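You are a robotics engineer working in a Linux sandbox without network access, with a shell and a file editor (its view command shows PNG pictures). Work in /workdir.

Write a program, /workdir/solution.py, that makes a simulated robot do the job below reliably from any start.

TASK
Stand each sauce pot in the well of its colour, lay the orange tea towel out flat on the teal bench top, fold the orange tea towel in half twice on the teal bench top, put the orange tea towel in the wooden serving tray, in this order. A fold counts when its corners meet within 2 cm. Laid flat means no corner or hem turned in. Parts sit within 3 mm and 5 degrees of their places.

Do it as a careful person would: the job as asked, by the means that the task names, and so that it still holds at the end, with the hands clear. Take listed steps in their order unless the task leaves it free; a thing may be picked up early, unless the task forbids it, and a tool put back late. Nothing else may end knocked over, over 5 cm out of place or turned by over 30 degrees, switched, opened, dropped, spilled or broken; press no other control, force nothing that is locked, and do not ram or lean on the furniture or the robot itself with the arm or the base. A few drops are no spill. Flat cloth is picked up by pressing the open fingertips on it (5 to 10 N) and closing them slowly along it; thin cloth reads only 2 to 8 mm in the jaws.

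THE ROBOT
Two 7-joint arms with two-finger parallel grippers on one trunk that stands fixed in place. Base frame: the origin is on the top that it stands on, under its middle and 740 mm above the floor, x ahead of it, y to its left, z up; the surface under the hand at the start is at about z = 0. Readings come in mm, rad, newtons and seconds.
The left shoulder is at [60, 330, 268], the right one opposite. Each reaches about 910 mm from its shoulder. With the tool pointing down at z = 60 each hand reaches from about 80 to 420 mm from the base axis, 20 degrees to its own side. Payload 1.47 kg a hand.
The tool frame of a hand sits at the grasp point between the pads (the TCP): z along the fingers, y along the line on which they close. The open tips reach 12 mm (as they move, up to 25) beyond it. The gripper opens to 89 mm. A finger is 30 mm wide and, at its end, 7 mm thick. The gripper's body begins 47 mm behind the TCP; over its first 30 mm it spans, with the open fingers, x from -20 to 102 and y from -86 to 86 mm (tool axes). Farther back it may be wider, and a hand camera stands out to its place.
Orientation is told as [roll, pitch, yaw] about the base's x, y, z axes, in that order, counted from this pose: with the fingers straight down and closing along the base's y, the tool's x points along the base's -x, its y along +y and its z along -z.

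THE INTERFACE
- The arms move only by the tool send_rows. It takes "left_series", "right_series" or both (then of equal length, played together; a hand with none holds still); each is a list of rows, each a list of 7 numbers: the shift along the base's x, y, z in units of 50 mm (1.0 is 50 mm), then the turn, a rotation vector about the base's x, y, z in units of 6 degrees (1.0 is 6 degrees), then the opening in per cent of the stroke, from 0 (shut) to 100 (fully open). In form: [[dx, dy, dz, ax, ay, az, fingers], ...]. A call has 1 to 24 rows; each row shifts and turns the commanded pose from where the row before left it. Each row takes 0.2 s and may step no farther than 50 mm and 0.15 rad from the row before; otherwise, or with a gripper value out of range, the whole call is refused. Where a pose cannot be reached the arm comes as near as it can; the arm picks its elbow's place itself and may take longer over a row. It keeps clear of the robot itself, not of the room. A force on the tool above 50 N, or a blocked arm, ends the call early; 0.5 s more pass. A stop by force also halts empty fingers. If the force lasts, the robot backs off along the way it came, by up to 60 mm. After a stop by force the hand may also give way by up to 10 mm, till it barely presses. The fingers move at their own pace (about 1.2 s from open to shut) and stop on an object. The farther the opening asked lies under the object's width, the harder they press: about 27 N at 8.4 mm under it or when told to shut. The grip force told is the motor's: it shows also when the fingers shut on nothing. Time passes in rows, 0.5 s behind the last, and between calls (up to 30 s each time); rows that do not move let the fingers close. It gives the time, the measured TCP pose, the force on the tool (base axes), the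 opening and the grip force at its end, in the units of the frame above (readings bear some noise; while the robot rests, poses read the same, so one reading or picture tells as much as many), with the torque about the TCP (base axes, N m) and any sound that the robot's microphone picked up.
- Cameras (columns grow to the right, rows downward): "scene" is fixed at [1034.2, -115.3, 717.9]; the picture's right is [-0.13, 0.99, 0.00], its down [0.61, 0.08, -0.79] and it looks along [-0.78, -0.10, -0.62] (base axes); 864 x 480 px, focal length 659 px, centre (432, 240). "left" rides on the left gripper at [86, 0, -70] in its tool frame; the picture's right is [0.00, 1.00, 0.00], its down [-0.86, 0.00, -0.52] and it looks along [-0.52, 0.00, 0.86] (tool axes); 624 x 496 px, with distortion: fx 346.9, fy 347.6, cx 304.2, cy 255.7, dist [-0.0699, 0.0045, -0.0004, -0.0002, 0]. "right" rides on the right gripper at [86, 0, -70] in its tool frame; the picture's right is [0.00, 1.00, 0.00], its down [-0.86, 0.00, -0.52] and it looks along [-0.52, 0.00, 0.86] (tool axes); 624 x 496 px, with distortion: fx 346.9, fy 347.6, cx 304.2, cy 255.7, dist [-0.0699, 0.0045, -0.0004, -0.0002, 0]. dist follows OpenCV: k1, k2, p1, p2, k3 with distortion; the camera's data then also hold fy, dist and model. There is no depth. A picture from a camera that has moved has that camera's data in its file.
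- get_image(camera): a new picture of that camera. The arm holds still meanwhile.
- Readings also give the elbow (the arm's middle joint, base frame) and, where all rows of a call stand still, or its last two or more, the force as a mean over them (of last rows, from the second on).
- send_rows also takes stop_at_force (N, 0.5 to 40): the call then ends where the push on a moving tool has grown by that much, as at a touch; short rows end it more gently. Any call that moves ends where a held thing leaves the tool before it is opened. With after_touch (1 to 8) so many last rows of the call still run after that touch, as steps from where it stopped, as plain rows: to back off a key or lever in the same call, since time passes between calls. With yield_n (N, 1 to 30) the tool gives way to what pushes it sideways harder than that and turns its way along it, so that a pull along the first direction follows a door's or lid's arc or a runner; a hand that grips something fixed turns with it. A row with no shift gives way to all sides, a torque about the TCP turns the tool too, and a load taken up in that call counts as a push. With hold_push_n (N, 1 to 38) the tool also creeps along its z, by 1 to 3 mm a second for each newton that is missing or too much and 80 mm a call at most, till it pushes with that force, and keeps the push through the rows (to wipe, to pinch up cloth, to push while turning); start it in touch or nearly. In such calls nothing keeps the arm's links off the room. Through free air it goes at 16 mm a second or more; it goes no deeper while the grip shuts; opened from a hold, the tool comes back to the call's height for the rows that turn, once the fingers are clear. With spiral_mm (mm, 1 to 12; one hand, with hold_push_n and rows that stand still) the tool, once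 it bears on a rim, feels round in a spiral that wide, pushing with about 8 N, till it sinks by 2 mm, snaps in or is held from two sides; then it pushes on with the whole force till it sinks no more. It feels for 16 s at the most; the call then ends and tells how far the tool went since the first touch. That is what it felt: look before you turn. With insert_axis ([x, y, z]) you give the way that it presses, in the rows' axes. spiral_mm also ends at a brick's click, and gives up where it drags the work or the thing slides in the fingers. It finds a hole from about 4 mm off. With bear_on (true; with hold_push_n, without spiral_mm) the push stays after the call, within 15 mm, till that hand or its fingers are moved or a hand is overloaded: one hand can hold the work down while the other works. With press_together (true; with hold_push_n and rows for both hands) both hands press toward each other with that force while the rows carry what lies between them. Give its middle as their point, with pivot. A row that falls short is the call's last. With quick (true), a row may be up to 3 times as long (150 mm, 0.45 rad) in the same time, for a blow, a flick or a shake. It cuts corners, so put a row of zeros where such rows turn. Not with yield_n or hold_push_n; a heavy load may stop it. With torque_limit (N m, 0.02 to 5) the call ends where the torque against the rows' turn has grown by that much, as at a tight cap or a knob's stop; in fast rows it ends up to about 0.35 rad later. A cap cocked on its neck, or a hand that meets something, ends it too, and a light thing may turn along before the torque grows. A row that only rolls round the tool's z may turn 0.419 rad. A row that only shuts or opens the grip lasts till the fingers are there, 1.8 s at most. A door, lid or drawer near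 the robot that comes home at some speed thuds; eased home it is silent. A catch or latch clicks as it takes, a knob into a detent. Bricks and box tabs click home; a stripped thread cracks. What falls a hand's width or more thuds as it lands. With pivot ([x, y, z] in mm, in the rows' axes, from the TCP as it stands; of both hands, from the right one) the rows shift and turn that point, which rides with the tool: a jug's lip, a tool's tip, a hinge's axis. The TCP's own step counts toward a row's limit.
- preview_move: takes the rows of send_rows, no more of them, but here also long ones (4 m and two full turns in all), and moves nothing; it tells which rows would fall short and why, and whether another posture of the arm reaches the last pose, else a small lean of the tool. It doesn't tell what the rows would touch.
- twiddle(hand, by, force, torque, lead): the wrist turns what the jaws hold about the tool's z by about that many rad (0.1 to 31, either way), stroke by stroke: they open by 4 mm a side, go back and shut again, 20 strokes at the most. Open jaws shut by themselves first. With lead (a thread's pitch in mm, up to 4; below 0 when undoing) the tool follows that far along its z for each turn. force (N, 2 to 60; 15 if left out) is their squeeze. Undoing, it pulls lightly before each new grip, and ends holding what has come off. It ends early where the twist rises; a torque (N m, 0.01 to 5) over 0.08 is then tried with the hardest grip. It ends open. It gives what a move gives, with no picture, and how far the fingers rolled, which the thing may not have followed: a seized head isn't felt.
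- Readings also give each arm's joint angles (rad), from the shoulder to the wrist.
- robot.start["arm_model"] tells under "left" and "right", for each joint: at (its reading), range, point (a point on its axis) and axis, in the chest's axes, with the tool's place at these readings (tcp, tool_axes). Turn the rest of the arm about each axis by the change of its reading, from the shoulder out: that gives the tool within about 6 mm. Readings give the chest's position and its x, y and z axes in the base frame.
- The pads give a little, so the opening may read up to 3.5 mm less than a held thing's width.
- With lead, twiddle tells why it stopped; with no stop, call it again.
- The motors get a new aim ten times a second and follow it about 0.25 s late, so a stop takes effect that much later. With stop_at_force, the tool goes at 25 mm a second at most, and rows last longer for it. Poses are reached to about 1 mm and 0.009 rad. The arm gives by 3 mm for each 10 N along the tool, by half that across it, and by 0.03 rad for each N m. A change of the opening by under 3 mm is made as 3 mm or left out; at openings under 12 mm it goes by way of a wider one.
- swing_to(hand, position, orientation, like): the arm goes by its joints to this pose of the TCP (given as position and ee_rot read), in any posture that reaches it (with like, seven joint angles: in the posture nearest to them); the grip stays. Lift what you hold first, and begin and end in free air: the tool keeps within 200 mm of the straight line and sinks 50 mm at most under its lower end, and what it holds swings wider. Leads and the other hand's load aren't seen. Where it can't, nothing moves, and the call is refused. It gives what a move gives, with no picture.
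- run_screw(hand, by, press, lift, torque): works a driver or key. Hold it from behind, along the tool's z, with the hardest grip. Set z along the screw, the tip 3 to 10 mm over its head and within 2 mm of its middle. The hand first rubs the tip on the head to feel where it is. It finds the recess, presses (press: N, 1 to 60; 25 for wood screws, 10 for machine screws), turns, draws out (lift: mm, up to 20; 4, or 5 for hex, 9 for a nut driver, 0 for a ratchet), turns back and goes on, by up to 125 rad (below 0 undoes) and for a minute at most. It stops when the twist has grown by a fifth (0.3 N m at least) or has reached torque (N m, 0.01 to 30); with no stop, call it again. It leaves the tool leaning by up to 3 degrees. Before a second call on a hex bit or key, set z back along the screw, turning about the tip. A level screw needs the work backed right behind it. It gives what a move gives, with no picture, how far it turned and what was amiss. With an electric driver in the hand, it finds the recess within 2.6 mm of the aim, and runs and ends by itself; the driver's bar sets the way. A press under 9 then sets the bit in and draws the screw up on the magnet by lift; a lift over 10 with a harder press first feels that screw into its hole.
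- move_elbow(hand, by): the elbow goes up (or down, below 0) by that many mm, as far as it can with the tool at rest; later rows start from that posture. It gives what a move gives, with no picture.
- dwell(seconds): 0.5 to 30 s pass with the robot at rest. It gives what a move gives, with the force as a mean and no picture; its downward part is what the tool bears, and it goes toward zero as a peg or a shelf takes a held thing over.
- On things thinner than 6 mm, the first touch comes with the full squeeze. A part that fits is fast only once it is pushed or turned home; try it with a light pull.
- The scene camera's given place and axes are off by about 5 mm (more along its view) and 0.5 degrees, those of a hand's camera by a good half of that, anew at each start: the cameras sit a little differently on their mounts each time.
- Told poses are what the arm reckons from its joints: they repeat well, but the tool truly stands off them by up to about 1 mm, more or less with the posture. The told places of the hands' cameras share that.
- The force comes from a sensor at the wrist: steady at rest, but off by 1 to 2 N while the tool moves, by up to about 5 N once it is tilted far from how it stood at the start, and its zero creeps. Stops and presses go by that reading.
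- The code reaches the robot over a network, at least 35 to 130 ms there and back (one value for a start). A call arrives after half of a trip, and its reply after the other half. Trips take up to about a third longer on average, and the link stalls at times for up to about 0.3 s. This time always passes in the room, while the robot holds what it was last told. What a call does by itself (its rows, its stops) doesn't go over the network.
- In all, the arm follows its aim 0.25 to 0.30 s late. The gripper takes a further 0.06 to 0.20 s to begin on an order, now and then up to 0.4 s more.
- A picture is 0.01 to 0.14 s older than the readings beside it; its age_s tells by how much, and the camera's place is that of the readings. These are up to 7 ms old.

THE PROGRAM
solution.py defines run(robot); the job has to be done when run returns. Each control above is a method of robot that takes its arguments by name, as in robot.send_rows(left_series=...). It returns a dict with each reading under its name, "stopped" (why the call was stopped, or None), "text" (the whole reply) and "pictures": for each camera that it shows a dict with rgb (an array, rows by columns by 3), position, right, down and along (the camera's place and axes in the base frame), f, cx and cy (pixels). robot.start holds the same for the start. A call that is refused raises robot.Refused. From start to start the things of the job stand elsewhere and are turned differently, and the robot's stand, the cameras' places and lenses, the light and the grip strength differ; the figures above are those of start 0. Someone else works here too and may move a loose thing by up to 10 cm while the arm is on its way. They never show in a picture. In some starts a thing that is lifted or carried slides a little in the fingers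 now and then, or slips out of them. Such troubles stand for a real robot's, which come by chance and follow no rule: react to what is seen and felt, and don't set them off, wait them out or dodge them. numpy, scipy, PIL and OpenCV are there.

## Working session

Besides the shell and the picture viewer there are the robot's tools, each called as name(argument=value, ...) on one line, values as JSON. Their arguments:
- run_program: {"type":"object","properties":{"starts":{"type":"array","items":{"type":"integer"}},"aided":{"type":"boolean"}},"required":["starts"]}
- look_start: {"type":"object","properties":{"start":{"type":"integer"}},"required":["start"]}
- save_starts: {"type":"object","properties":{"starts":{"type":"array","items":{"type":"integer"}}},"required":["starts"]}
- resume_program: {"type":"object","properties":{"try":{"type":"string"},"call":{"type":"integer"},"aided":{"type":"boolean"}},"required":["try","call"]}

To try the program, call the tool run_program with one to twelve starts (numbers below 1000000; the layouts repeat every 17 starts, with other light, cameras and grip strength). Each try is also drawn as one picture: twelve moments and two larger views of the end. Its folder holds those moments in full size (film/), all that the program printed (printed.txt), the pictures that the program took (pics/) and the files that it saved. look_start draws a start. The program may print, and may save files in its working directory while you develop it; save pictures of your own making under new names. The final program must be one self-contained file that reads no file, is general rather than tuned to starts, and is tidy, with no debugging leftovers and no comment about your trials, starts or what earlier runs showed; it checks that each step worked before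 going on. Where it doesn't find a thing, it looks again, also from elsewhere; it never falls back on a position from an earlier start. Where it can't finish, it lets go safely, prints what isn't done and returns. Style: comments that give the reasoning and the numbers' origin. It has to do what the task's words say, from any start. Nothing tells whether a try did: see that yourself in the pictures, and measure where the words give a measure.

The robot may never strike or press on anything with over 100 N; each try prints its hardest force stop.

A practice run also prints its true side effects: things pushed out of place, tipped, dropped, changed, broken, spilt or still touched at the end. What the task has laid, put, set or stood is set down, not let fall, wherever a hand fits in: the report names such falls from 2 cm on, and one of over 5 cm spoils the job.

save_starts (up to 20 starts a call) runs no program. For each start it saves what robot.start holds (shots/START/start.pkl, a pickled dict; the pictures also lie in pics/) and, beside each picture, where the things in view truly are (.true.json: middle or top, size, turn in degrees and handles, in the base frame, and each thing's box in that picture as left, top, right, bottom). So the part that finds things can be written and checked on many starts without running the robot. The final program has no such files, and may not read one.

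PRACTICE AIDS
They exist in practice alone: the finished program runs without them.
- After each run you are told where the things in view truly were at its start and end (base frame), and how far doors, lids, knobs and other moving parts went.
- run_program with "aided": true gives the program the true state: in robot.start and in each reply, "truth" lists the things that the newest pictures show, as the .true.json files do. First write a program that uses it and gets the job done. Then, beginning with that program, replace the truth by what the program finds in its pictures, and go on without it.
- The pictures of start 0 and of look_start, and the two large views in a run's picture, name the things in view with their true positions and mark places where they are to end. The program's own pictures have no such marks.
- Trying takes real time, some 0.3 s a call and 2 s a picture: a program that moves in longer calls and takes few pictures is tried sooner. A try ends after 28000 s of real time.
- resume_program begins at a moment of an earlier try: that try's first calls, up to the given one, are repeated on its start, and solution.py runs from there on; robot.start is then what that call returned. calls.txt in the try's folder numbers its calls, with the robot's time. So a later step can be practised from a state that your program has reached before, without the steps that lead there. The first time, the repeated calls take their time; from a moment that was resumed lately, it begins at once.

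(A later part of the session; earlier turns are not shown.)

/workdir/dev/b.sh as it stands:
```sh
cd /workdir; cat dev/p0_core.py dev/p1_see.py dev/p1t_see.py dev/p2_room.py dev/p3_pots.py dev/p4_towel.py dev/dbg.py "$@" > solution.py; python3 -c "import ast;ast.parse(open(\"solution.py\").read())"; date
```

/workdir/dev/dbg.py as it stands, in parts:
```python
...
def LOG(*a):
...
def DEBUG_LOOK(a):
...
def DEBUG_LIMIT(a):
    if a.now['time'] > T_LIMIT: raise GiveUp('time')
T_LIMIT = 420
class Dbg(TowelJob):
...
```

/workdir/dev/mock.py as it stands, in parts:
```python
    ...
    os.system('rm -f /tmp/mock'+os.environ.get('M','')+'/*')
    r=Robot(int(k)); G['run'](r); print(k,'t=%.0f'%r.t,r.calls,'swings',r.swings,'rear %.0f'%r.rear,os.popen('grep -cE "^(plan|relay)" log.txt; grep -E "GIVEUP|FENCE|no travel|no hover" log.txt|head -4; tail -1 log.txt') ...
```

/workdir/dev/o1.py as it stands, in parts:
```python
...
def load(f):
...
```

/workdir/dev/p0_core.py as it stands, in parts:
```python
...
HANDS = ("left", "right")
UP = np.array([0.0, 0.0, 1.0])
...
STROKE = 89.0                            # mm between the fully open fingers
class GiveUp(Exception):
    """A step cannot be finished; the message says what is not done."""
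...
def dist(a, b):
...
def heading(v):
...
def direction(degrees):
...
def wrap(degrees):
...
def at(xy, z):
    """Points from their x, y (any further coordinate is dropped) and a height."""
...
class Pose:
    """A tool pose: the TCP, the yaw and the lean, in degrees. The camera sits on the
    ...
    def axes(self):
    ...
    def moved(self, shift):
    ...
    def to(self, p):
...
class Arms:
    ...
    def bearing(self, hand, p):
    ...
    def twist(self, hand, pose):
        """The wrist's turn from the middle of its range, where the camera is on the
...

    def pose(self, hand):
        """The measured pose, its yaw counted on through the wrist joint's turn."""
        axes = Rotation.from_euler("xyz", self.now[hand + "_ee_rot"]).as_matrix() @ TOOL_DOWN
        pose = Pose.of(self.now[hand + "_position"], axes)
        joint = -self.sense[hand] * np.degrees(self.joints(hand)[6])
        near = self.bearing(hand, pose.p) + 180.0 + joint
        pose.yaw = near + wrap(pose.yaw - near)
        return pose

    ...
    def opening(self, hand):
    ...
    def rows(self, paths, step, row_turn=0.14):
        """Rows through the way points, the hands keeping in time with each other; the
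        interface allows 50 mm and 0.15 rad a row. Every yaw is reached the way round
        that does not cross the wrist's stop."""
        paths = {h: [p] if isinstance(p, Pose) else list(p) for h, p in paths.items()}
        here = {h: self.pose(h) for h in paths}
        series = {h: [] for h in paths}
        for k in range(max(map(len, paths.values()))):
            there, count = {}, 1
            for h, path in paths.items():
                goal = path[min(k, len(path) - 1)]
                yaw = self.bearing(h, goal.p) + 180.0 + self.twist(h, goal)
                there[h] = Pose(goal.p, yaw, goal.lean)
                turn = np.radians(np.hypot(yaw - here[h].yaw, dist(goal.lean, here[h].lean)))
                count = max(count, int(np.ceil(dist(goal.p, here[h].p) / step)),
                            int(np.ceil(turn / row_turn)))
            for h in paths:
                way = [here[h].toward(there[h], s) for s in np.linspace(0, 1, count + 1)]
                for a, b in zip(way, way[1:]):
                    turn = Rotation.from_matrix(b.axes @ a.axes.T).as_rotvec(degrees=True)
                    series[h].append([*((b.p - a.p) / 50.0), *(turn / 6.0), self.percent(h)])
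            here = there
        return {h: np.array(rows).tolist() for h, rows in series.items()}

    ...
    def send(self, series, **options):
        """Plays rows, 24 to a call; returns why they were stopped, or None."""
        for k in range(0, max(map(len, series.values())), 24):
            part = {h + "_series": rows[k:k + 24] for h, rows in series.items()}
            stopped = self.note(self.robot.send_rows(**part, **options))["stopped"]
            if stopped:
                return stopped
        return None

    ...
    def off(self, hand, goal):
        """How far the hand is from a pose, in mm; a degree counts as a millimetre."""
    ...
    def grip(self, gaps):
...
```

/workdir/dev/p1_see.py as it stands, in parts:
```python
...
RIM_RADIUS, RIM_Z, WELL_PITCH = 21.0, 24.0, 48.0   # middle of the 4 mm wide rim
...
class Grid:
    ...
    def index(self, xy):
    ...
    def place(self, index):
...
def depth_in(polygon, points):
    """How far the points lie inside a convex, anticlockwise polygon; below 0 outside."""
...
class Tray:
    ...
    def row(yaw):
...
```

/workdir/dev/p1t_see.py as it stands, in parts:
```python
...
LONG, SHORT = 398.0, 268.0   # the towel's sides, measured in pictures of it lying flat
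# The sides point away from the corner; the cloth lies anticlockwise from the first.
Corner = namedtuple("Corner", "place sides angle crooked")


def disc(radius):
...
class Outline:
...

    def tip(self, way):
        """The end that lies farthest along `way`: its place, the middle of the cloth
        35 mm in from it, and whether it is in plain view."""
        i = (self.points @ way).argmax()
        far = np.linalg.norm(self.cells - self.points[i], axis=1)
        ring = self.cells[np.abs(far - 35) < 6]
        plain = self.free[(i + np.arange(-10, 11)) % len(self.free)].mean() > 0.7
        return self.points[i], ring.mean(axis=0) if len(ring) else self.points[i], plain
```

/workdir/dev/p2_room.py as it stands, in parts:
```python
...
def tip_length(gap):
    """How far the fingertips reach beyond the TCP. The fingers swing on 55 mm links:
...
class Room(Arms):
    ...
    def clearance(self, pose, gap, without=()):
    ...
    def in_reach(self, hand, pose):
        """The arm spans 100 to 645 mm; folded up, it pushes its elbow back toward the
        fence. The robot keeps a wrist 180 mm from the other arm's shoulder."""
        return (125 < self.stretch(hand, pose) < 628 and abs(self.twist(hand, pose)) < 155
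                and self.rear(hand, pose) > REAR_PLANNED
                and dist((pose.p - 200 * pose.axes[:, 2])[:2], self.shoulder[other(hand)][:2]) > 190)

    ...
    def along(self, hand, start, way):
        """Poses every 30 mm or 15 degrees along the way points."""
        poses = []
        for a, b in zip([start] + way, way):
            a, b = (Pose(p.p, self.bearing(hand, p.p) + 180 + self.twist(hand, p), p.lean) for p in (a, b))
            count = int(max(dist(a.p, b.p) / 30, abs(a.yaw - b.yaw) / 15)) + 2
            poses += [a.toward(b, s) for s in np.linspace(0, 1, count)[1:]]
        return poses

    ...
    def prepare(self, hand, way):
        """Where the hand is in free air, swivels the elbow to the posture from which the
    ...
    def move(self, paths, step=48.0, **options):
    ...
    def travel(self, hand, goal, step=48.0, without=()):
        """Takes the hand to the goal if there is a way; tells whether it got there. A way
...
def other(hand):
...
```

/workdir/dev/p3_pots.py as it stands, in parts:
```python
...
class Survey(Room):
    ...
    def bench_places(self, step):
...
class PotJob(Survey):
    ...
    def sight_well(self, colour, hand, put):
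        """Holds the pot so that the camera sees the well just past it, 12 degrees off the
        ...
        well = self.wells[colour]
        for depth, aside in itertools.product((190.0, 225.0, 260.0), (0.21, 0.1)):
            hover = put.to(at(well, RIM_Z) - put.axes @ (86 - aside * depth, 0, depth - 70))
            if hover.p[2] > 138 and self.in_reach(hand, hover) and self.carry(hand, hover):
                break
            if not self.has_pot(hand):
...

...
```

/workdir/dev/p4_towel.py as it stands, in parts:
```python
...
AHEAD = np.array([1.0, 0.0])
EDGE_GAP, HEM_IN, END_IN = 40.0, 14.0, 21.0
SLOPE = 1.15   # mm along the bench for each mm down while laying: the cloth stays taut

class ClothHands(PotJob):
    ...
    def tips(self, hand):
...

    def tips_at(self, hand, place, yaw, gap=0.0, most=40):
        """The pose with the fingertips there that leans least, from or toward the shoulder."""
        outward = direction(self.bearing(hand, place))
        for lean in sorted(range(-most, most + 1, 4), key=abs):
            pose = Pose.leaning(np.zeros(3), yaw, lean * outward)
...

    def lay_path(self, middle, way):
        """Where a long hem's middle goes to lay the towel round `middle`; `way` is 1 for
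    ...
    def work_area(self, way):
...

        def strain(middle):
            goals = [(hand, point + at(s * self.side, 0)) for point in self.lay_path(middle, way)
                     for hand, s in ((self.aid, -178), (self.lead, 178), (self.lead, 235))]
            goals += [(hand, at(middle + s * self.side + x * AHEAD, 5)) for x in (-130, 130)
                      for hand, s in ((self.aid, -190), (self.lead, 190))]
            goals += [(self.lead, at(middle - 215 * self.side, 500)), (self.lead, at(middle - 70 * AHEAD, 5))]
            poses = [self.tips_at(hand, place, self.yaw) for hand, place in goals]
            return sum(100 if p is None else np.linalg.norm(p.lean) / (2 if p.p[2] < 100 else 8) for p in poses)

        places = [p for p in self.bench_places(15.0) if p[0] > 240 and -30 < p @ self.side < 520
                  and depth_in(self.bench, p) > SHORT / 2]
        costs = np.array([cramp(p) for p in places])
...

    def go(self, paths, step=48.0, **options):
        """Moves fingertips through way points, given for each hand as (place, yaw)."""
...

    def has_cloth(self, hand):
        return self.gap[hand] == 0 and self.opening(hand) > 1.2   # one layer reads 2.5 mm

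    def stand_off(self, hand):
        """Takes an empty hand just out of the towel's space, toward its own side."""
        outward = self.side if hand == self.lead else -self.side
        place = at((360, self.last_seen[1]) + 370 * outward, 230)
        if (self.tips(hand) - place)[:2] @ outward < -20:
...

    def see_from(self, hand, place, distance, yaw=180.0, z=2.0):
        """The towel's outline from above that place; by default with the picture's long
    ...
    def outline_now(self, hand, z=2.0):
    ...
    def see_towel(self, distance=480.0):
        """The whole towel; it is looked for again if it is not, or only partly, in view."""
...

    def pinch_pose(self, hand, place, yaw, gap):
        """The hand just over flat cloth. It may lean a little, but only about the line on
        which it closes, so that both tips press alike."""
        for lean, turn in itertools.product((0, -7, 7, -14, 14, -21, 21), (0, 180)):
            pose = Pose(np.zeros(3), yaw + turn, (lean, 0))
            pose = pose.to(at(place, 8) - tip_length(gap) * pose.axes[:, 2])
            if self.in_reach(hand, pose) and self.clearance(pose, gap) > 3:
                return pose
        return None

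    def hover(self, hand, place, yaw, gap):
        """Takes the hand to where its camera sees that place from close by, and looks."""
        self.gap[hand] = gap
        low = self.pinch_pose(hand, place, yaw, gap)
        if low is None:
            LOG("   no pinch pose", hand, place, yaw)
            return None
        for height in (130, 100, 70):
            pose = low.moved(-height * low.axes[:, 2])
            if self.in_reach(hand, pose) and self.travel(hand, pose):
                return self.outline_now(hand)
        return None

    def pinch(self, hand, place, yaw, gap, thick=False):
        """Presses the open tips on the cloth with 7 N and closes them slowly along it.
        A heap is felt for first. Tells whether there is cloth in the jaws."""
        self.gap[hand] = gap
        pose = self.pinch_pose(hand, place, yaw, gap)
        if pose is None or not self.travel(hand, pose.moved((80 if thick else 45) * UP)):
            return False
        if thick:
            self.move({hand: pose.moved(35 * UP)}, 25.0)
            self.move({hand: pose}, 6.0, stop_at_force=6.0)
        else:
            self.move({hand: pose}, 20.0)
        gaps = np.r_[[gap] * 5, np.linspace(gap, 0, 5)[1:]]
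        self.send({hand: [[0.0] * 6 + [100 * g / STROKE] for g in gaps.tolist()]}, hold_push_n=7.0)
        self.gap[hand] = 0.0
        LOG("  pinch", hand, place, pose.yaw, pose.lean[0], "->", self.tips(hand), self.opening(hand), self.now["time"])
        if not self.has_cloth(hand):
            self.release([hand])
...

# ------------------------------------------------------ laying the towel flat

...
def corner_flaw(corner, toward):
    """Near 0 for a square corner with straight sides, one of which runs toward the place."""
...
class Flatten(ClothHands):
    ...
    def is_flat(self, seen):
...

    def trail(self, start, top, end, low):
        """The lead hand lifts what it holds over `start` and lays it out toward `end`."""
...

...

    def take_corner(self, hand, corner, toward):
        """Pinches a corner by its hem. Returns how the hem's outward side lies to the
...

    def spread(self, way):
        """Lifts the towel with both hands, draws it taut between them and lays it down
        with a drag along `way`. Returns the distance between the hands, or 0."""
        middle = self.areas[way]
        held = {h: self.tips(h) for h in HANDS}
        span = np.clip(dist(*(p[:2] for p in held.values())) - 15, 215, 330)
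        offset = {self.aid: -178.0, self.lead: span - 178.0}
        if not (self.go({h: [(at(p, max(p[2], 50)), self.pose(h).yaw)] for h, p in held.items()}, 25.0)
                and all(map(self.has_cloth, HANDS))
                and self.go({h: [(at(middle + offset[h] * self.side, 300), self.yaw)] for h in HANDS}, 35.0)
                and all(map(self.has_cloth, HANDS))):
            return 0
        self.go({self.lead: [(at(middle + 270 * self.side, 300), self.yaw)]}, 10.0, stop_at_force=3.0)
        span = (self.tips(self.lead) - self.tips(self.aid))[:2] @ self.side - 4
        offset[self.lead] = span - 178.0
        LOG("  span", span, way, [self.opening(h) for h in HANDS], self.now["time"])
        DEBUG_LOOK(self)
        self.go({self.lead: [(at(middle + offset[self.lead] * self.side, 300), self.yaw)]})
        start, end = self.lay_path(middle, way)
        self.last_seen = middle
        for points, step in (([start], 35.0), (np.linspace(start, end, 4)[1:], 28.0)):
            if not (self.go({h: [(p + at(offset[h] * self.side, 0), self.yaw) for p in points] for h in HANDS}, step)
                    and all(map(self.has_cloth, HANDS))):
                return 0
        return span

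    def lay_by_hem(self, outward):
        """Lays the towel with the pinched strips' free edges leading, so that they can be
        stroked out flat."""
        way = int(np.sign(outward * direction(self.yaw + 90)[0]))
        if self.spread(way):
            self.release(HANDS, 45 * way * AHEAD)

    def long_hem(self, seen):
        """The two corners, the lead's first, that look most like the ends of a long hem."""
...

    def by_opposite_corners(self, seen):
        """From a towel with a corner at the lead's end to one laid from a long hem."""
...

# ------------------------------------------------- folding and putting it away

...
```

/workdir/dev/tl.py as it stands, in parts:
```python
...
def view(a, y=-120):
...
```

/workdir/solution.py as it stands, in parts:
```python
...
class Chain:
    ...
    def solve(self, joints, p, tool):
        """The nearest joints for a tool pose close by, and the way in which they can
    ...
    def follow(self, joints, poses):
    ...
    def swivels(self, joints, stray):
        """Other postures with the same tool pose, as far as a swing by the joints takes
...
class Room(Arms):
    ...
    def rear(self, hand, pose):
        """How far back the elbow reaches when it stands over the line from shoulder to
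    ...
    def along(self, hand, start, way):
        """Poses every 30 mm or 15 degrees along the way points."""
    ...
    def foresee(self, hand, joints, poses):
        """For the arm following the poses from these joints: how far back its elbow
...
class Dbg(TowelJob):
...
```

```bash
cd /workdir; python3 - <<'E'
p='dev/p2_room.py'; s=open(p).read()
s=s.replace("The arm spans 100 to 645 mm","The arm spans 134 to 648 mm").replace("return (125 < self.stretch","return (150 < self.stretch")
open(p,'w').write(s)
p='dev/p3_pots.py'; s=open(p).read()
s=s.replace('''        for depth, aside in itertools.product((190.0, 225.0, 260.0), (0.21, 0.1)):
            hover = put.to(at(well, RIM_Z) - put.axes @ (86 - aside * depth, 0, depth - 70))
''','''        for turn, depth, aside in itertools.product((0, 45, -45, 90, -90), (190.0, 225.0, 260.0), (0.21, 0.1)):
            hover = Pose(put.p, put.yaw + turn, put.lean)
            hover = hover.to(at(well, RIM_Z) - hover.axes @ (86 - aside * depth, 0, depth - 70))
''')
open(p,'w').write(s)

p='dev/p1t_see.py'; s=open(p).read()
a=s.index("    def tip(self, way):")
s=s[:a]+'''    def tip(self, way, near=None):
        """The end that lies farthest along `way`, of those within 60 mm of `near` if that
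        is given: its place, the middle of the cloth 35 mm in from it, and whether it is
        in plain view."""
        astray = 0 if near is None else np.linalg.norm(self.points - near, axis=1) > 60
        i = (self.points @ way - 1e4 * astray).argmax()
        ring = self.cells[np.abs(np.linalg.norm(self.cells - self.points[i], axis=1) - 35) < 6]
        plain = self.free[(i + np.arange(-10, 11)) % len(self.free)].mean() > 0.6
        return Tip(self.points[i], ring.mean(axis=0) if len(ring) else self.middle, plain)
'''
s=s.replace('''Corner = namedtuple("Corner", "place sides angle crooked")
''','''Corner = namedtuple("Corner", "place sides angle crooked")
Tip = namedtuple("Tip", "place spot plain")
''')
open(p,'w').write(s)

p='dev/p4_towel.py'; s=open(p).read()
s=s.replace('''    def tips_at(self, hand, place, yaw, gap=0.0, most=40):''','''    def tips_at(self, hand, place, yaw, gap=0.0):''').replace("for lean in sorted(range(-most, most + 1, 4), key=abs):","for lean in sorted(range(-40, 57, 4), key=abs):")
a=s.index("        def strain(middle):"); b=s.index("        places = [p for p in self.bench_places(15.0)")
s=s[:a]+'''        def strain(middle):
            start, end = self.lay_path(middle, way)
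            goals = [(hand, point + at(s * self.side, 0)) for point in (start, end + at(way * STROKE_OUT * AHEAD, 0))
                     for hand, s in ((self.aid, -178), (self.lead, 178), (self.lead, 235))]
            goals += [(hand, at(middle + s * self.side + x * AHEAD, z)) for x in (-120, 120) for z in (5, 70)
                      for hand, s in ((self.aid, -178), (self.lead, 178))]
            goals += [(self.lead, at(middle + x * AHEAD, 5)) for x in (-70, 70)]
            poses = [self.tips_at(hand, place, self.yaw) for hand, place in goals]
            return sum(100 if p is None else np.linalg.norm(p.lean) / (4 if p.p[2] < 150 else 8) for p in poses)

'''+s[b:]
s=s.replace("SLOPE = 1.15 ","STROKE_OUT = 45.0\nSLOPE = 1.15 ")
a=s.index("    def go(self"); b=s.index("    def has_cloth(")
s=s[:a]+'''    def tip_poses(self, paths):
        """Poses that take the fingertips through way points, given for each hand as
        (place, yaw); None if one of them is out of reach."""
        here = {h: np.r_[self.tips(h), self.pose(h).yaw] for h in paths}
        poses = {h: [] for h in paths}
        for goals in zip(*paths.values()):
            there = {h: np.r_[p, self.unwound(h, Pose(p, yaw)).yaw] for h, (p, yaw) in zip(paths, goals)}
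            # The lean that keeps a pose in reach changes along the way.
            count = int(max(dist(here[h], there[h]) for h in paths) / 100) + 1
            for h in paths:
                poses[h] += [self.tips_at(h, x[:3], x[3], self.gap[h]) for x in np.linspace(here[h], there[h], count + 1)[1:]]
            here = there
        return poses if all(map(all, poses.values())) else None

    def go(self, paths, step=48.0, **options):
        """Moves the fingertips through such way points; tells whether they got there. An
        elbow is not swivelled while the cloth may be taut between the hands."""
        poses = self.tip_poses(paths)
        if poses is None:
            LOG("   UNREACHABLE", [(h, [p for p, _ in path]) for h, path in paths.items()])
            return False
        for hand in poses:
            if not self.has_cloth(other(hand)):
                self.prepare(hand, poses[hand])
        return not self.move(poses, step, **options) and all(self.off(h, poses[h][-1]) < 15 for h in poses)

    def haul(self, paths, step=48.0):
        """The same with cloth in the hands; tells also whether they still have it."""
        return self.go(paths, step) and all(map(self.has_cloth, paths))

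    def lift(self, hands, z, step=30.0):
        return self.go({h: [(at(self.tips(h), max(z, self.tips(h)[2])), self.pose(h).yaw)] for h in hands}, step)

'''+s[b:]
s=s.replace("place = at((360, self.last_seen[1]) + 370 * outward, 230)","place = at((420, self.last_seen[1]) + 370 * outward, 230)")
a=s.index("    def pinch_pose("); b=s.index("# ------------------------------------------------------ laying the towel flat")
s=s[:a]+'''    def pinch_pose(self, hand, place, yaw, gap):
        """The hand just over flat cloth, in reach also 65 mm higher. It may lean a little,
        but only about the line on which it closes, so that both tips press alike."""
        for lean, turn in itertools.product((0, -7, 7, -14, 14, -21, 21), (0, 180)):
            pose = Pose(np.zeros(3), yaw + turn, (lean, 0))
            pose = pose.to(at(place, 8) - tip_length(gap) * pose.axes[:, 2])
            if self.in_reach(hand, pose) and self.in_reach(hand, pose.moved(65 * UP)) and self.clearance(pose, gap) > 3:
                return pose
        return None

    def hover(self, hand, place, yaw, gap):
        """Takes the hand to where its camera sees that place from close by, and looks."""
        self.gap[hand] = gap
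        low = self.pinch_pose(hand, place, yaw, gap)
        if low is None:
            LOG("   no pinch pose", hand, place, yaw)
            return None
        for pose in [low.moved(-height * low.axes[:, 2]) for height in (130, 100)] + [low.moved(65 * UP)]:
            if self.in_reach(hand, pose) and self.travel(hand, pose):
                return self.outline_now(hand)
        return None

    def pinch(self, hand, place, yaw, gap, thick=False):
        """Presses the open tips on the cloth with 7 N and closes them slowly along it.
        A heap is felt for first. Tells whether there is cloth in the jaws."""
        self.gap[hand] = gap
        pose = self.pinch_pose(hand, place, yaw, gap)
        if pose is None or not self.travel(hand, pose.moved(65 * UP)):
            return False
        if thick:
            self.move({hand: pose.moved(30 * UP)}, 25.0)
            self.move({hand: pose}, 6.0, stop_at_force=6.0)
        else:
            self.move({hand: pose}, 20.0)
        gaps = np.r_[[gap] * 5, np.linspace(gap, 0, 5)[1:]]
        self.send({hand: [[0.0] * 6 + [100 * g / STROKE] for g in gaps.tolist()]}, hold_push_n=7.0)
        self.gap[hand] = 0.0
        LOG("  pinch", hand, place, pose.yaw, pose.lean[0], "->", self.tips(hand), self.opening(hand), self.now["time"])
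        if not self.has_cloth(hand):
            self.release([hand])
        return self.has_cloth(hand)

    def release(self, hands, slide=(0.0, 0.0), gap=32.0):
        """Opens the fingers, strokes the pinched ridge out along `slide`, and lifts."""
        self.grip(dict.fromkeys(hands, gap))
        if np.any(slide):
            self.move({h: self.pose(h).moved(at(slide, 0)) for h in hands}, 16.0)
        if not self.lift(hands, 85.0, 40.0):
            self.move({h: self.pose(h).moved(-50 * self.pose(h).axes[:, 2]) for h in hands}, 40.0)

    def drop_all(self):
        """Lowers whatever cloth the hands hold, if they can in the work area, and lets go."""
        held = {h: self.tips(h) for h in HANDS if self.gap[h] == 0}
        if not held:
            return
        if any(self.has_cloth(h) and p[2] > 40 for h, p in held.items()):
            shift = at(self.middle - np.mean(list(held.values()), axis=0)[:2], 0)
            self.go({h: [(p + shift, self.pose(h).yaw)] for h, p in held.items()})
        self.go({h: [(at(self.tips(h), min(18.0, p[2])), self.pose(h).yaw)] for h, p in held.items() if self.has_cloth(h)}, 30.0)
        self.release(held, gap=60.0)


'''+s[b:]
a=s.index("    def trail(self"); b=s.index("    def take_corner(")
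s=s[:a]+'''    def tip_yaw(self, hand, tip):
        """The yaw at which the hand closes across a tip."""
        yaw = heading(tip.spot - tip.place)
        return yaw if hand == self.lead else self.yaw + np.clip(wrap(yaw + 180 - self.yaw), -50, 50)

    def best_end(self, seen):
        """Of the ends that the lead hand can pinch, the way to the one that sticks out
        most; a square corner counts for more."""
        def merit(way):
            tip = seen.tip(way)
            if not self.pinch_pose(self.lead, tip.spot, self.tip_yaw(self.lead, tip), TIP_GAP):
                return -np.inf
            square = any(dist(c.place, tip.place) < 15 and abs(c.angle - 85) < 20 for c in seen.corners)
            return dist(tip.place, seen.middle) + 40 * square + 30 * tip.plain + self.chance.uniform(0, 25)

        return max(direction(np.arange(0.0, 360.0, 20.0)), key=merit)

    def take_end(self, hand, seen, way):
        """Pinches the towel across the end that lies farthest along `way`."""
        tip = seen.tip(way)
        seen = self.hover(hand, tip.spot, self.tip_yaw(hand, tip), TIP_GAP)
        if seen is None:
            return False
        LOG("  end", hand, tip, seen.tip(way, tip.place))
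        tip = seen.tip(way, tip.place)
        return (tip.plain or hand == self.lead) and self.pinch(hand, tip.spot, self.tip_yaw(hand, tip), TIP_GAP, thick=True)

    def trail(self):
        """The lead hand lifts the towel clear, over the aid's end of the work area, and
        lays most of it out toward its own side."""
        hand, middle = self.lead, self.middle
        start, turned = middle - 240 * self.side, self.yaw - 60 * self.side[1]
        self.last_seen = start
        self.stand_off(self.aid)
        via = (self.tips(hand)[:2] + start) / 2
        via[0] = max(via[0], middle[0])
        return (self.lift([hand], 60.0) and self.has_cloth(hand)
                and self.haul({hand: [(at(via, 400), turned), (at(start, 480), turned)]})
                and self.haul({hand: [(at(middle + 195 * self.side, 165), self.yaw)]}, 35.0))

'''+s[b:]
s=s.replace("EDGE_GAP, HEM_IN, END_IN = 40.0, 14.0, 21.0","EDGE_GAP, HEM_IN, END_IN = 40.0, 14.0, 21.0\nTIP_GAP = 50.0")
a=s.index("    def spread(self"); b=s.index("    def lay_by_hem(")
s=s[:a]+'''    def spread(self, way):
        """Lifts the towel with both hands, draws it taut between them and lays it down
        with a drag along `way`. Tells whether both hands still have it."""
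        middle = self.areas[way]
        span = np.clip(dist(*(self.tips(h)[:2] for h in HANDS)) - 20, 215, 330)
        offset = {self.aid: -178.0, self.lead: span - 178.0}

        def both(points):
            return {h: [(p + at(offset[h] * self.side, 0), self.yaw) for p in points] for h in HANDS}

        if not (self.lift(HANDS, 50.0, 25.0) and self.haul(both([at(middle, 300)]), 35.0)):
            return False
        start, end = self.lay_path(middle, way)
        for hand, poses in (self.tip_poses(both([start, end])) or {}).items():
            self.prepare(hand, poses)
        self.go({self.lead: [(at(middle + 270 * self.side, 300), self.yaw)]}, 10.0, stop_at_force=3.0)
        span = (self.tips(self.lead) - self.tips(self.aid))[:2] @ self.side - 4
        offset[self.lead] = span - 178.0
        LOG("  span", span, way, [self.opening(h) for h in HANDS], self.now["time"])
        DEBUG_LOOK(self)
        self.go({self.lead: both([at(middle, 300)])[self.lead]})
        self.last_seen = middle
        for shorter in range(0, 100, 20):
            first = start + at(way * shorter * AHEAD, 0)
            if self.tip_poses(both([first])):
                return self.haul(both([first]), 35.0) and self.haul(both(np.linspace(first, end, 4)[1:]), 28.0)
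        return False

'''+s[b:]
s=s.replace("self.release(HANDS, 45 * way * AHEAD)","self.release(HANDS, STROKE_OUT * way * AHEAD)")
a=s.index("    def by_opposite_corners("); b=s.index("# ------------------------------------------------- folding and putting it away")
s=s[:a]+'''    def by_opposite_corners(self):
        """From a trailed towel to one laid from a long hem. Where its trailing end lies too
        near to be the opposite corner, the towel is put down; that end is then a better one."""
        seen = self.see_from(self.aid, self.middle - 100 * self.side, 380.0, self.yaw - 45 * self.side[1])
        length = dist(seen.tip(-self.side).place, self.tips(self.lead)[:2]) if seen else 0.0
        LOG("  length", length)
        self.last_seen = self.middle + 60 * self.side
        if length < 300 or not self.take_end(self.aid, seen, -self.side):
            end = max((self.middle + s * self.side for s in range(200, 330, 20)),
                      key=lambda p: min(depth_in(self.bench, p), 50) + p @ self.side / 10)
            self.go({self.lead: [(at(end, 18), self.yaw)]}, 35.0)
            return
        if not self.spread(-1):
            return
        self.release([self.lead], -30 * AHEAD, 45.0)
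        held = self.tips(self.aid)[:2]
        seen = self.see_from(self.lead, self.last_seen + 30 * self.side, 460.0)
        options = [(corner_flaw(c, held) + abs(dist(c.place, held) - 372) / 30, c)
                   for c in (seen.corners if seen else [])
                   if 270 < dist(c.place, held) < LONG and c.place[0] - held[0] > 70]
        LOG("  options", [(f, c.place) for f, c in options])
        outward = options and self.take_corner(self.lead, min(options, key=lambda o: o[0])[1], held)
        if outward:
            self.lay_by_hem(outward)

    def lay_flat(self):
        trailed = False
        for _ in range(16):
            seen = self.see_towel()
            if self.is_flat(seen):
                return seen
            pair = self.long_hem(seen)
            LOG("FLATTEN", "hem" if pair else "trailed" if trailed else "heap", self.now["time"])
            if pair:
                _, a, b = pair
                outward = self.take_corner(self.lead, a, b.place)
                if outward and self.take_corner(self.aid, b, a.place):
                    self.lay_by_hem(outward)
                trailed = False
            else:
                trailed = self.take_end(self.lead, seen, -self.side if trailed else self.best_end(seen)) and self.trail()
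                if trailed:
                    self.by_opposite_corners()
            self.drop_all()
            DEBUG_LIMIT(self)
        raise GiveUp("the towel could not be laid flat")


'''+s[b:]
open(p,'w').write(s)

p='dev/p0_core.py'; s=open(p).read()
s=s.replace('''    def pose(self, hand):
        """The measured''','''    def unwound(self, hand, pose):
        """The pose with its yaw counted from that middle: between two such yaws the wrist
        does not cross its stop."""
        return Pose(pose.p, self.bearing(hand, pose.p) + 180.0 + self.twist(hand, pose), pose.lean)

    def pose(self, hand):
        """The measured''')
s=s.replace('''                goal = path[min(k, len(path) - 1)]
                yaw = self.bearing(h, goal.p) + 180.0 + self.twist(h, goal)
                there[h] = Pose(goal.p, yaw, goal.lean)
                turn = np.radians(np.hypot(yaw - here[h].yaw, dist(goal.lean, here[h].lean)))
''','''                goal = there[h] = self.unwound(h, path[min(k, len(path) - 1)])
                turn = np.radians(np.hypot(goal.yaw - here[h].yaw, dist(goal.lean, here[h].lean)))
''')
s=s.replace(''' a row. Every yaw is reached the way round
        that does not cross the wrist's stop."""''',''' a row."""''')
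s=s.replace("for k in range(max(map(len, paths.values()))):","for k in range(max(map(len, paths.values()), default=0)):").replace("for k in range(0, max(map(len, series.values())), 24):","for k in range(0, max(map(len, series.values()), default=0), 24):")
open(p,'w').write(s)
p='dev/p2_room.py'; s=open(p).read()
s=s.replace("a, b = (Pose(p.p, self.bearing(hand, p.p) + 180 + self.twist(hand, p), p.lean) for p in (a, b))","a, b = self.unwound(hand, a), self.unwound(hand, b)")
open(p,'w').write(s)
E
sed -i 's/T_LIMIT = 420/T_LIMIT = 480/' dev/dbg.py; sed -i 's/GIVEUP|FENCE|no travel|no hover/GIVEUP|FENCE|no travel|no hover|UNREACH|no pinch|Error/; s/head -4/head -6/' dev/mock.py
sh dev/b.sh dev/e5.py; export OMP_NUM_THREADS=1 OPENBLAS_NUM_THREADS=1; (M=a python3 dev/mock.py 0 11 12 > /tmp/ma.txt 2>&1 &  M=b python3 dev/mock.py 5 13 4 > /tmp/mb.txt 2>&1; wait); cat /tmp/ma.txt /tmp/mb.txt | cut -c1-600; grep -vE "^(survey|  pairs|  end)" /tmp/mockb/log.txt | cut -c1-130 | head -70
```

```text
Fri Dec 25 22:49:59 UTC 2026
ik 91 left [ 520. -236.   29.] [ 528. -212.   21.]
0 t=197 150 swings 4 rear -134 0; done 197 18.7;  [188.7, 494.4, 294.3, 232.8]
limit 72 right [ 51. -34. -29. 181. -23.  44. 136.]
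limit 113 right [ 36. -27. -13. 181. -13.  26. 126.]
limit 113 right [ 36. -32. -12. 184. -13.  28. 128.]
y(seen)
    ~~~~~~~~~~~~~~~~^^^^^^
  File "/workdir/solution.py", line 1740, in put_in_tray
    out = direction(yaw) * np.sign(direction(yaw) @ self.crease)
                                                    ^^^^^^^^^^^
AttributeError: 'Dbg' object has no attribute 'crease'. Did you mean: 'areas'?

11 t=171 135 swings 9 rear -155 0; AttributeError: 'Dbg' object has no attribute 'crease'. Did you mean: 'areas'?; done 171 32.4;  [468.9, 486.2, 376.9, 311.4]
GIVEUP time
ik 393 right [ 472. -390.  137.] [ 480. -398.  147.]
12 t=498 398 swings 18 rear -164 0;    FENCE right -9.77 -209 [457,-497,275] [177,-500,29];    no travel 77 right [306,-414,106] [362,-259,388] 180 [0.0,0.0];    FENCE right -11.9 -187 [457,-476,275] [178,-480,29];    no travel 116 right [306,-404,106] [362,-259,388] 180 [0.0,0.0];    FENCE right -7.22 -184 [457,-496,275] [177,-499,29];    no travel 156 right [306,-414,106] [362,-259,388] 180 [0.0,0.0]; done 498 67;  [576.2, 384.6, 355.8, 628.7]
GIVEUP the towel could not be laid flat
5 t=121 129 swings 6 rear -170 0;    FENCE right -170 -240 [162,-534,56] [162,-534,108];    FENCE right -170 -224 [162,-534,54] [162,-534,79];    no travel 75 right [162,-534,29] [373,-337,369] 180 [0.0,0.0];    FENCE right -170 -197 [179,-531,47] [267,-520,136];    no travel 76 right [162,-534,29] [448,-337,349] 180 [12.0,0.0];    no travel 76 right [162,-534,29] [218,-337,360] 180 [-24.0,0.0]; done 121 22.9;  [508.2, 306.7, 513.3, 103.9]
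13 t=255 187 swings 9 rear -163 0;    FENCE right -112 -181 [145,-583,56] [145,-583,108];    no travel 109 right [145,-583,79] [356,-386,369] 180 [0.0,0.0];    no travel 149 right [202,-525,110] [377,-351,388] 180 [0.0,0.0]; done 255 39.7;  [601.4, 669.2, 399.3, 267.4]
ik 155 left [ 520. -236.   29.] [ 506. -224.   29.]
limit 156 left [ 51.  90.   2.  -5.  -2.  89. -39.]
limit 156 left [ 51.  91.   2. -11.  -2.  92. -39.]
limit 159 left [ 65.  87.  62. -24. -64.  97. -47.]
limit 159 left [ 69.  87.  60. -33. -65. 103. -51.]
limit 159 left [ 72.  86.  59. -40. -67. 109. -54.]
limit 159 left [ 75.  85.  57. -46. -69. 115. -58.]
limit 159 left [ 77.  83.  54. -51. -71. 121. -61.]
limit 159 left [ 78.  81.  52. -55. -74. 126. -65.]
limit 168 left [ 80.  84.  53. -54. -72. 123. -61.]
limit 168 left [ 82.  86.  55. -53. -70. 120. -56.]
limit 168 left [ 83.  89.  57. -50. -68. 116. -52.]
limit 168 left [ 84.  90.  58. -46. -67. 112. -48.]
limit 168 left [ 84.  92.  60. -42. -65. 108. -43.]
limit 168 left [ 83.  93.  61. -36. -64. 104. -39.]
limit 169 left [ 83.  95.  61. -36. -64. 103. -39.]
limit 169 left [ 84.  96.  62. -37. -63. 101. -39.]
limit 169 left [ 84.  98.  63. -37. -63. 100. -39.]
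limit 169 left [ 84. 100.  63. -37. -63.  98. -39.]
limit 170 left [ 84. 100.  63. -37. -63.  98. -39.]
limit 170 left [ 84. 100.  63. -37. -63.  98. -39.]
limit 170 left [ 84. 100.  63. -37. -63.  98. -39.]
limit 170 left [ 84. 100.  63. -37. -63.  98. -39.]
limit 170 left [ 84. 100.  63. -37. -63.  98. -39.]
limit 170 left [ 84. 100.  63. -37. -63.  98. -39.]
limit 170 left [ 84. 100.  63. -37. -63.  98. -39.]
limit 170 left [ 84. 100.  63. -37. -63.  98. -39.]
limit 170 left [ 84. 100.  63. -37. -63.  98. -39.]
limit 171 left [ 84.  98.  63. -37. -63. 100. -39.]
limit 171 left [ 84.  96.  62. -37. -64. 102. -39.]
limit 171 left [ 83.  94.  61. -36. -64. 103. -39.]
limit 171 left [ 83.  91.  61. -35. -64. 105. -39.]
limit 171 left [ 82.  89.  60. -34. -65. 107. -38.]
limit 171 left [ 81.  87.  59. -32. -65. 108. -38.]
limit 171 left [ 80.  85.  59. -30. -65. 110. -37.]
limit 171 left [ 79.  82.  59. -28. -65. 111. -36.]
limit 172 left [ 77.  82.  59. -26. -65. 111. -37.]
limit 172 left [ 75.  81.  59. -24. -65. 110. -37.]
limit 172 left [ 73.  81.  60. -22. -65. 109. -37.]
limit 172 left [ 70.  81.  60. -19. -64. 108. -37.]
limit 172 left [ 69.  81.  60. -18. -64. 107. -37.]
limit 172 left [ 68.  81.  60. -18. -64. 105. -38.]
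limit 172 left [ 67.  81.  61. -17. -64. 104. -39.]
limit 172 left [ 65.  81.  61. -16. -64. 102. -39.]
limit 172 left [ 66.  82.  61. -16. -64. 103. -39.]
limit 172 left [ 66.  82.  61. -15. -64. 103. -38.]
limit 172 left [ 66.  83.  61. -15. -64. 104. -37.]
limit 172 left [ 69.  85.  61. -19. -64. 104. -38.]
limit 172 left [ 72.  87.  61. -23. -64. 104. -38.]
limit 172 left [ 75.  88.  61. -26. -64. 104. -39.]
limit 172 left [ 77.  90.  61. -30. -64. 104. -39.]
limit 172 left [ 80.  92.  61. -32. -64. 104. -39.]
limit 172 left [ 82.  93.  61. -35. -64. 103. -39.]
limit 172 left [ 84.  95.  61. -37. -64. 103. -39.]
limit 172 left [ 87.  96.  62. -40. -64. 102. -38.]
limit 172 left [ 89.  98.  62. -42. -63. 102. -38.]
limit 172 left [ 91.  99.  62. -43. -63. 101. -38.]
limit 172 left [ 93. 101.  63. -45. -63. 101. -37.]
limit 172 left [ 95. 102.  63. -47. -62. 100. -36.]
limit 173 left [ 95. 102.  63. -47. -62. 100. -36.]
limit 174 left [ 97. 103.  63. -48. -62. 100. -35.]
limit 174 left [ 99. 103.  63. -50. -62. 101. -35.]
limit 174 left [101. 104.  63. -51. -62. 101. -34.]
limit 175 left [101. 100.  61. -50. -64. 105. -34.]
limit 175 left [100.  95.  59. -49. -65. 109. -34.]
limit 178 left [101.  89.  67. -53. -76. 109. -39.]
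limit 178 left [ 99.  88.  65. -56. -77. 111. -44.]
limit 178 left [ 97.  86.  64. -57. -79. 114. -49.]
limit 178 left [ 94.  84.  63. -58. -80. 116. -54.]
limit 178 left [ 90.  82.  61. -59. -82. 119. -58.]
limit 178 left [ 86.  79.  60. -58. -83. 121. -63.]
limit 178 left [ 82.  77.  60. -56. -84. 123. -67.]
limit 193 left [ 82.  77.  58. -62. -87. 124. -73.]
limit 198 left [ 79.  77.  57. -64. -88. 125. -71.]
limit 198 left [ 75.  76.  57. -64. -90. 126. -69.]
limit 198 left [ 71.  75.  57. -65. -91. 126. -67.]
limit 198 left [ 67.  73.  57. -64. -92. 126. -65.]
limit 198 left [ 62.  72.  57. -63. -93. 127. -62.]
limit 201 left [ 55.  76.  50. -64. -85. 132. -60.]
limit 201 left [ 51.  75.  49. -64. -87. 133. -59.]
limit 201 left [ 47.  74.  50. -64. -88. 133. -57.]
limit 201 left [ 43.  73.  50. -63. -89. 133. -54.]
limit 201 left [ 38.  71.  51. -62. -90. 133. -52.]
limit 203 left [ 35.  70.  50. -63. -92. 134. -50.]
limit 203 left [ 32.  69.  50. -63. -93. 134. -48.]
limit 203 left [ 28.  68.  50. -63. -95. 135. -46.]
limit 203 left [ 23.  67.  50. -62. -96. 135. -43.]
limit 203 left [ 19.  65.  51. -61. -97. 135. -41.]
limit 206 left [  6.  73.  37. -62. -79. 145. -39.]
limit 206 left [  2.  72.  37. -62. -81. 145. -37.]
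limit 206 left [ -2.  70.  37. -61. -83. 145. -35.]
limit 206 left [ -6.  69.  37. -60. -84. 145. -33.]
limit 206 left [-10.  67.  38. -59. -85. 145. -30.]
4 t=287 224 swings 9 rear -142 0;    no travel 84 right [414,-399,388] [266,-227,95] 75.5 [-7.0,0.0]; done 287 57.2;  [575.8, 720.6, 477.3, 818.4]
area 1 [351,-414] 6.59 2.09
area -1 [351,-399] 12.2 7.16
  pic 17 right t 13 (0.175 ([409,-433] 81 [228,105]) [37.1,6.3,37.2,4.9] 1) {[[394,-391,1],[443,-324,1],[375,-542,1],[424,-475,1]]
FLATTEN heap 13
  pic 20 right t 17 (0.172 ([409,-433] 80.8 [227,103]) [36.8,4.0,37.1,5.5] 1) {[[394,-391,1],[443,-324,1],[375,-542,1],[424,-475,1
  pinch right [369,-511] 50.3 0 -> [369,-511,6] 3 23.2
  pic 31 left t 38.2 (0.0626 ([353,-442] 88.4 [249,45]) [29.5,26.4,8.4,2.7] 0.88) {[[334,-419,1],[343,-313,1],[359,-589,86],[357,-
  length 284
  pic 40 right t 47.4 (0.12 ([345,-503] 93.3 [364,63]) [30.4,16.0,40.0,13.0] 1) {[[335,-420,1],[343,-315,1],[361,-630,1],[357,-473
FLATTEN trailed 47.4
  pic 43 right t 50.6 (0.117 ([344,-503] 93.6 [365,62]) [32.5,14.7,39.5,12.6] 1) {[[335,-420,1],[343,-315,1],[361,-630,1],[357,-47
  pinch right [354,-354] -76.6 0 -> [354,-354,6] 3 56.6
  pic 56 left t 72 (0.0978 ([351,-427] 88.1 [289,51]) [32.1,6.4,31.6,4.2] 0.89) {[[357,-457,1],[347,-622,116],[371,-269,1],[358,-3
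  length 319
  pic 59 left t 74.2 (0.0415 ([352,-367] 86.6 [136,43]) [4.6,4.7,26.9,10.3] 0.89) {[[357,-465,1],[347,-622,116],[370,-284,1],[358,
  pinch left [361,-332] 72.8 -14 -> [361,-332,6] 3 80.4
  span 404 -1 (3 3) 83.8
  pic 76 right t 96.4 (0.597 ([344,-419] 90.1 [441,237]) [81,140,18,12] 0.94) {[[459,-532,1],[271,-624,1],[276,-199,1],[410,-333,1
  options ()
  pic 84 right t 102 (0.597 ([345,-420] 90.1 [439,236]) [81,139,18,11] 0.936) {[[459,-532,1],[271,-624,1],[276,-199,1],[410,-333,1
FLATTEN trailed 102
   no travel 84 right [414,-399,388] [266,-227,95] 75.5 [-7.0,0.0]
  pic 87 right t 103 (0.597 ([345,-419] 90.1 [441,235]) [81,140,19,12] 0.936) {[[459,-532,1],[271,-624,1],[276,-199,1],[410,-333,1
FLATTEN heap 103
  pic 90 right t 108 (0.474 ([322,-400] 107 [411,203]) [36.1,83.3,63.8,67.9] 0.671) {[[459,-532,1],[271,-624,1],[276,-199,1],[410,
  pinch right [257,-235] -21.8 -14 -> [256,-234,6] 3 114
  pic 104 left t 130 (0.121 ([347,-418] 89.1 [330,64]) [43.1,44.5,5.4,2.8] 0.877) {[[354,-298,1],[328,-251,1],[364,-599,87],[319,-
  length 349
  pic 107 left t 132 (0.0456 ([350,-329] 95.7 [139,52]) [11.8,38.5,4.8,2.0] 0.881) {[[355,-308,1],[329,-258,1],[364,-599,87],[323,
  pinch left [334,-296] 100 0 -> [334,-296,6] 3 138
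  span 417 -1 (3 3) 141
  pic 124 right t 154 (0.531 ([329,-432] 90.4 [449,203]) [79.6,76.0,9.8,17.4] 0.949) {[[430,-290,1],[279,-207,1],[305,-656,1],[405
  options ()
   swivel left 1.53 0.11 0
  pic 133 right t 161 (0.531 ([330,-431] 90.1 [450,202]) [79.5,77.3,12.6,17.1] 0.949) {[[430,-290,1],[279,-207,1],[305,-656,1],[40
FLATTEN hem 161
  pic 136 right t 164 (0.5 ([329,-432] 90.4 [447,202]) [79.1,77.3,10.2,17.5] 0.852) {[[430,-290,1],[279,-207,1],[305,-656,1],[405,
  corner right [305,-657] 96.4 0.325 True
  pinch right [300,-633] 69.6 0 -> [300,-633,7] 3 169
  pic 143 left t 171 (0.238 ([314,-310] 162 [210,173]) [31.5,22.1,63.9,4.8] 0.793) {[[430,-290,1],[279,-207,1],[316,-666,1],[405,-
  corner left [431,-289] 92.6 0.401 True
  pinch left [411,-305] 72.1 -14 -> [411,-305,7] 3 176
   swivel right 13.2 0.14 2.86e-14
  span 348 1 (3 3) 180
   swivel left 326 315 6.07e-14
  pic 163 right t 197 (0.802 ([353,-407] 90 [384,246]) [15.5,13.4,20.2,4.7] 0.923) {[[458,-216,1],[249,-240,1],[438,-576,1],[234,-
FOLD1 197
  pinch right [353,-581] 90 0 -> [353,-581,7] 3 204
  pinch left [355,-234] 90 0 -> [355,-234,7] 3 209
   swivel left 354 353 1.27e-14
  pic 182 right t 226 (0.314 ([365,-411] 90 [382,153]) [32.1,30.8,12.5,18.4] 1) {[[388,-233,1],[402,-241,1],[430,-553,1],[394,-586
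FOLD2 226
  pinch right [365,-411] 180 0 -> [365,-411,6] 3 232
  pic 197 right t 247 (0.112 ([359,-393] 101 [234,82]) [14.7,9.8,56.3,23.1] 1) {[[356,-431,1],[366,-465,1],[405,-494,1],[385,-491,
TRAY right [341,-298] 191 -29 [-0.48,-0.87] 4.63
   swivel left 418 417 1.92e-14
   swivel left 387 385 7.67e-14
  pinch right [341,-298] 191 0 -> [341,-298,6] 3 262
   swivel right 2.29 0.0281 0
END 283 {[[370,68,1],[359,79,1],[366,70,1],[355,96,1]]}
done 287 57.2
```

```bash
cd /workdir; cat > /tmp/t.py <<'E'
import pickle,runpy,numpy as np
G=runpy.run_path('/workdir/solution.py'); globals().update(G)
class R: start=pickle.load(open('/workdir/shots/12/start.pkl','rb'))
j=Dbg(R); h='right'; c=j.chain[h]
for y in (-380,-440,-500):
    pts=np.r_[np.linspace([300,y,300],[475,y,265],3),np.linspace([475,y,265],[177,y,5],4)[1:]]
    P=[j.tips_at(h,p,90.) for p in pts]
    print([ (p.lean.round().tolist(), round(j.rear(h,p))) if p else None for p in P])
    if not all(P): continue
    pose=P[0]; turn=j.sense[h]*np.radians([j.bearing(h,pose.p),-j.twist(h,pose)]); q=np.array([turn[0],-.2,0,1.9,0,1.4,turn[1]])
    for _ in range(8): q=c.solve(q,pose.p,pose.axes)[0]
    poses=j.along(h,P[0],P[1:])
    for qq in [q]+list(c.swivels(q,25)):
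        r,cost=j.foresee(h,qq,poses); print(np.degrees(qq[:3]).round(),np.degrees(c.follow(qq,poses)[-1]).round(),r.min().round(),round(cost,1))
E
python3 /tmp/t.py
```

```text
[([2.0, 12.0], -131), ([0.0, 0.0], -104), ([0.0, 0.0], -15), ([0.0, 0.0], -101), ([2.0, 8.0], -134), ([9.0, 22.0], -65)]
[-12. -34.   0.] [-17. -19.  -7. 174.  -3.  49.  69.] -134.0 0.3
[ -1. -35.  -8.] [ -8. -20. -19. 174.  -9.  49.  73.] -139.0 0.4
[  9. -36. -15.] [  2. -21. -31. 174. -15.  50.  77.] -143.0 0.9
[ 20. -38. -22.] [ 12. -24. -43. 174. -22.  51.  82.] -147.0 1.8
[ 30. -41. -29.] [ 21. -28. -55. 173. -30.  54.  88.] -150.0 3.3
[ 40. -45. -34.] [ 30. -35. -66. 172. -39.  59.  96.] -154.0 5.4
[ 50. -50. -39.] [ 36. -45. -76. 171. -48.  66. 103.] -160.0 8.3
[-22. -35.   8.] [-27. -19.   5. 174.   2.  49.  65.] -128.0 0.3
[-33. -36.  15.] [-37. -20.  17. 174.   8.  49.  61.] -123.0 0.5
[-43. -38.  22.] [-47. -21.  29. 174.  14.  50.  57.] -115.0 1.2
[-54. -41.  29.] [-57. -24.  42. 174.  21.  51.  52.] -103.0 2.2
[-64. -45.  34.] [-67. -28.  55. 173.  30.  54.  45.] -91.0 3.6
[-73. -50.  39.] [-77. -36.  68. 172.  40.  60.  37.] -75.0 5.2
[([5.0, 11.0], -119), ([0.0, 0.0], -96), ([0.0, 0.0], -12), ([0.0, 0.0], -92), ([2.0, 4.0], -134), ([11.0, 12.0], -83)]
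[-25. -30.   0.] [-35. -22. -11. 175.  -6.  42.  51.] -134.0 0.7
[-14. -31.  -8.] [-26. -22. -22. 175. -13.  43.  56.] -146.0 0.9
[ -3. -32. -16.] [-17. -24. -33. 175. -20.  44.  60.] -158.0 2.9
[  7. -34. -23.] [ -8. -27. -44. 174. -28.  46.  66.] -171.0 7.0
[ 17. -37. -30.] [ -0. -31. -56. 173. -36.  49.  72.] -185.0 13.3
[ 27. -41. -36.] [  8. -38. -66. 172. -45.  54.  78.] -201.0 23.5
[-35. -31.   8.] [-44. -21.   1. 175.   0.  42.  47.] -122.0 0.7
[-46. -32.  16.] [-53. -22.  12. 175.   7.  42.  42.] -109.0 0.7
[-56. -34.  23.] [-62. -23.  24. 175.  14.  43.  37.] -95.0 1.1
[-67. -37.  30.] [-71. -25.  36. 175.  22.  44.  32.] -78.0 2.0
[-77. -41.  36.] [-81. -28.  48. 174.  30.  47.  26.] -58.0 3.2
[([2.0, 3.0], -126), ([0.0, 0.0], -79), ([0.0, 0.0], -2), ([0.0, 0.0], -73), ([0.0, 0.0], -114), ([3.0, 2.0], -86)]
[-35. -32.   0.] [-48. -23. -10. 178.  -8.  29.  40.] -126.0 2.5
[-25. -33.  -8.] [-41. -24. -21. 177. -17.  30.  45.] -138.0 2.4
[-14. -34. -15.] [-33. -25. -32. 177. -26.  31.  51.] -152.0 2.4
[ -4. -36. -22.] [-25. -27. -43. 176. -35.  34.  57.] -170.0 6.6
[  6. -39. -29.] [-17. -31. -54. 175. -44.  37.  63.] -190.0 15.7
[ 16. -43. -35.] [ -9. -37. -64. 174. -54.  43.  70.] -214.0 31.4
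[-46. -33.   8.] [-56. -23.   1. 178.   0.  29.  34.] -113.0 2.5
[-56. -34.  15.] [-63. -23.  11. 178.  10.  29.  29.] -97.0 2.5
[-67. -36.  22.] [-71. -24.  23. 177.  19.  30.  23.] -78.0 2.4
[-77. -39.  29.] [-79. -25.  34. 177.  28.  32.  17.] -55.0 2.4
[-87. -43.  35.] [-88. -28.  45. 176.  37.  34.  11.] -28.0 2.8
```

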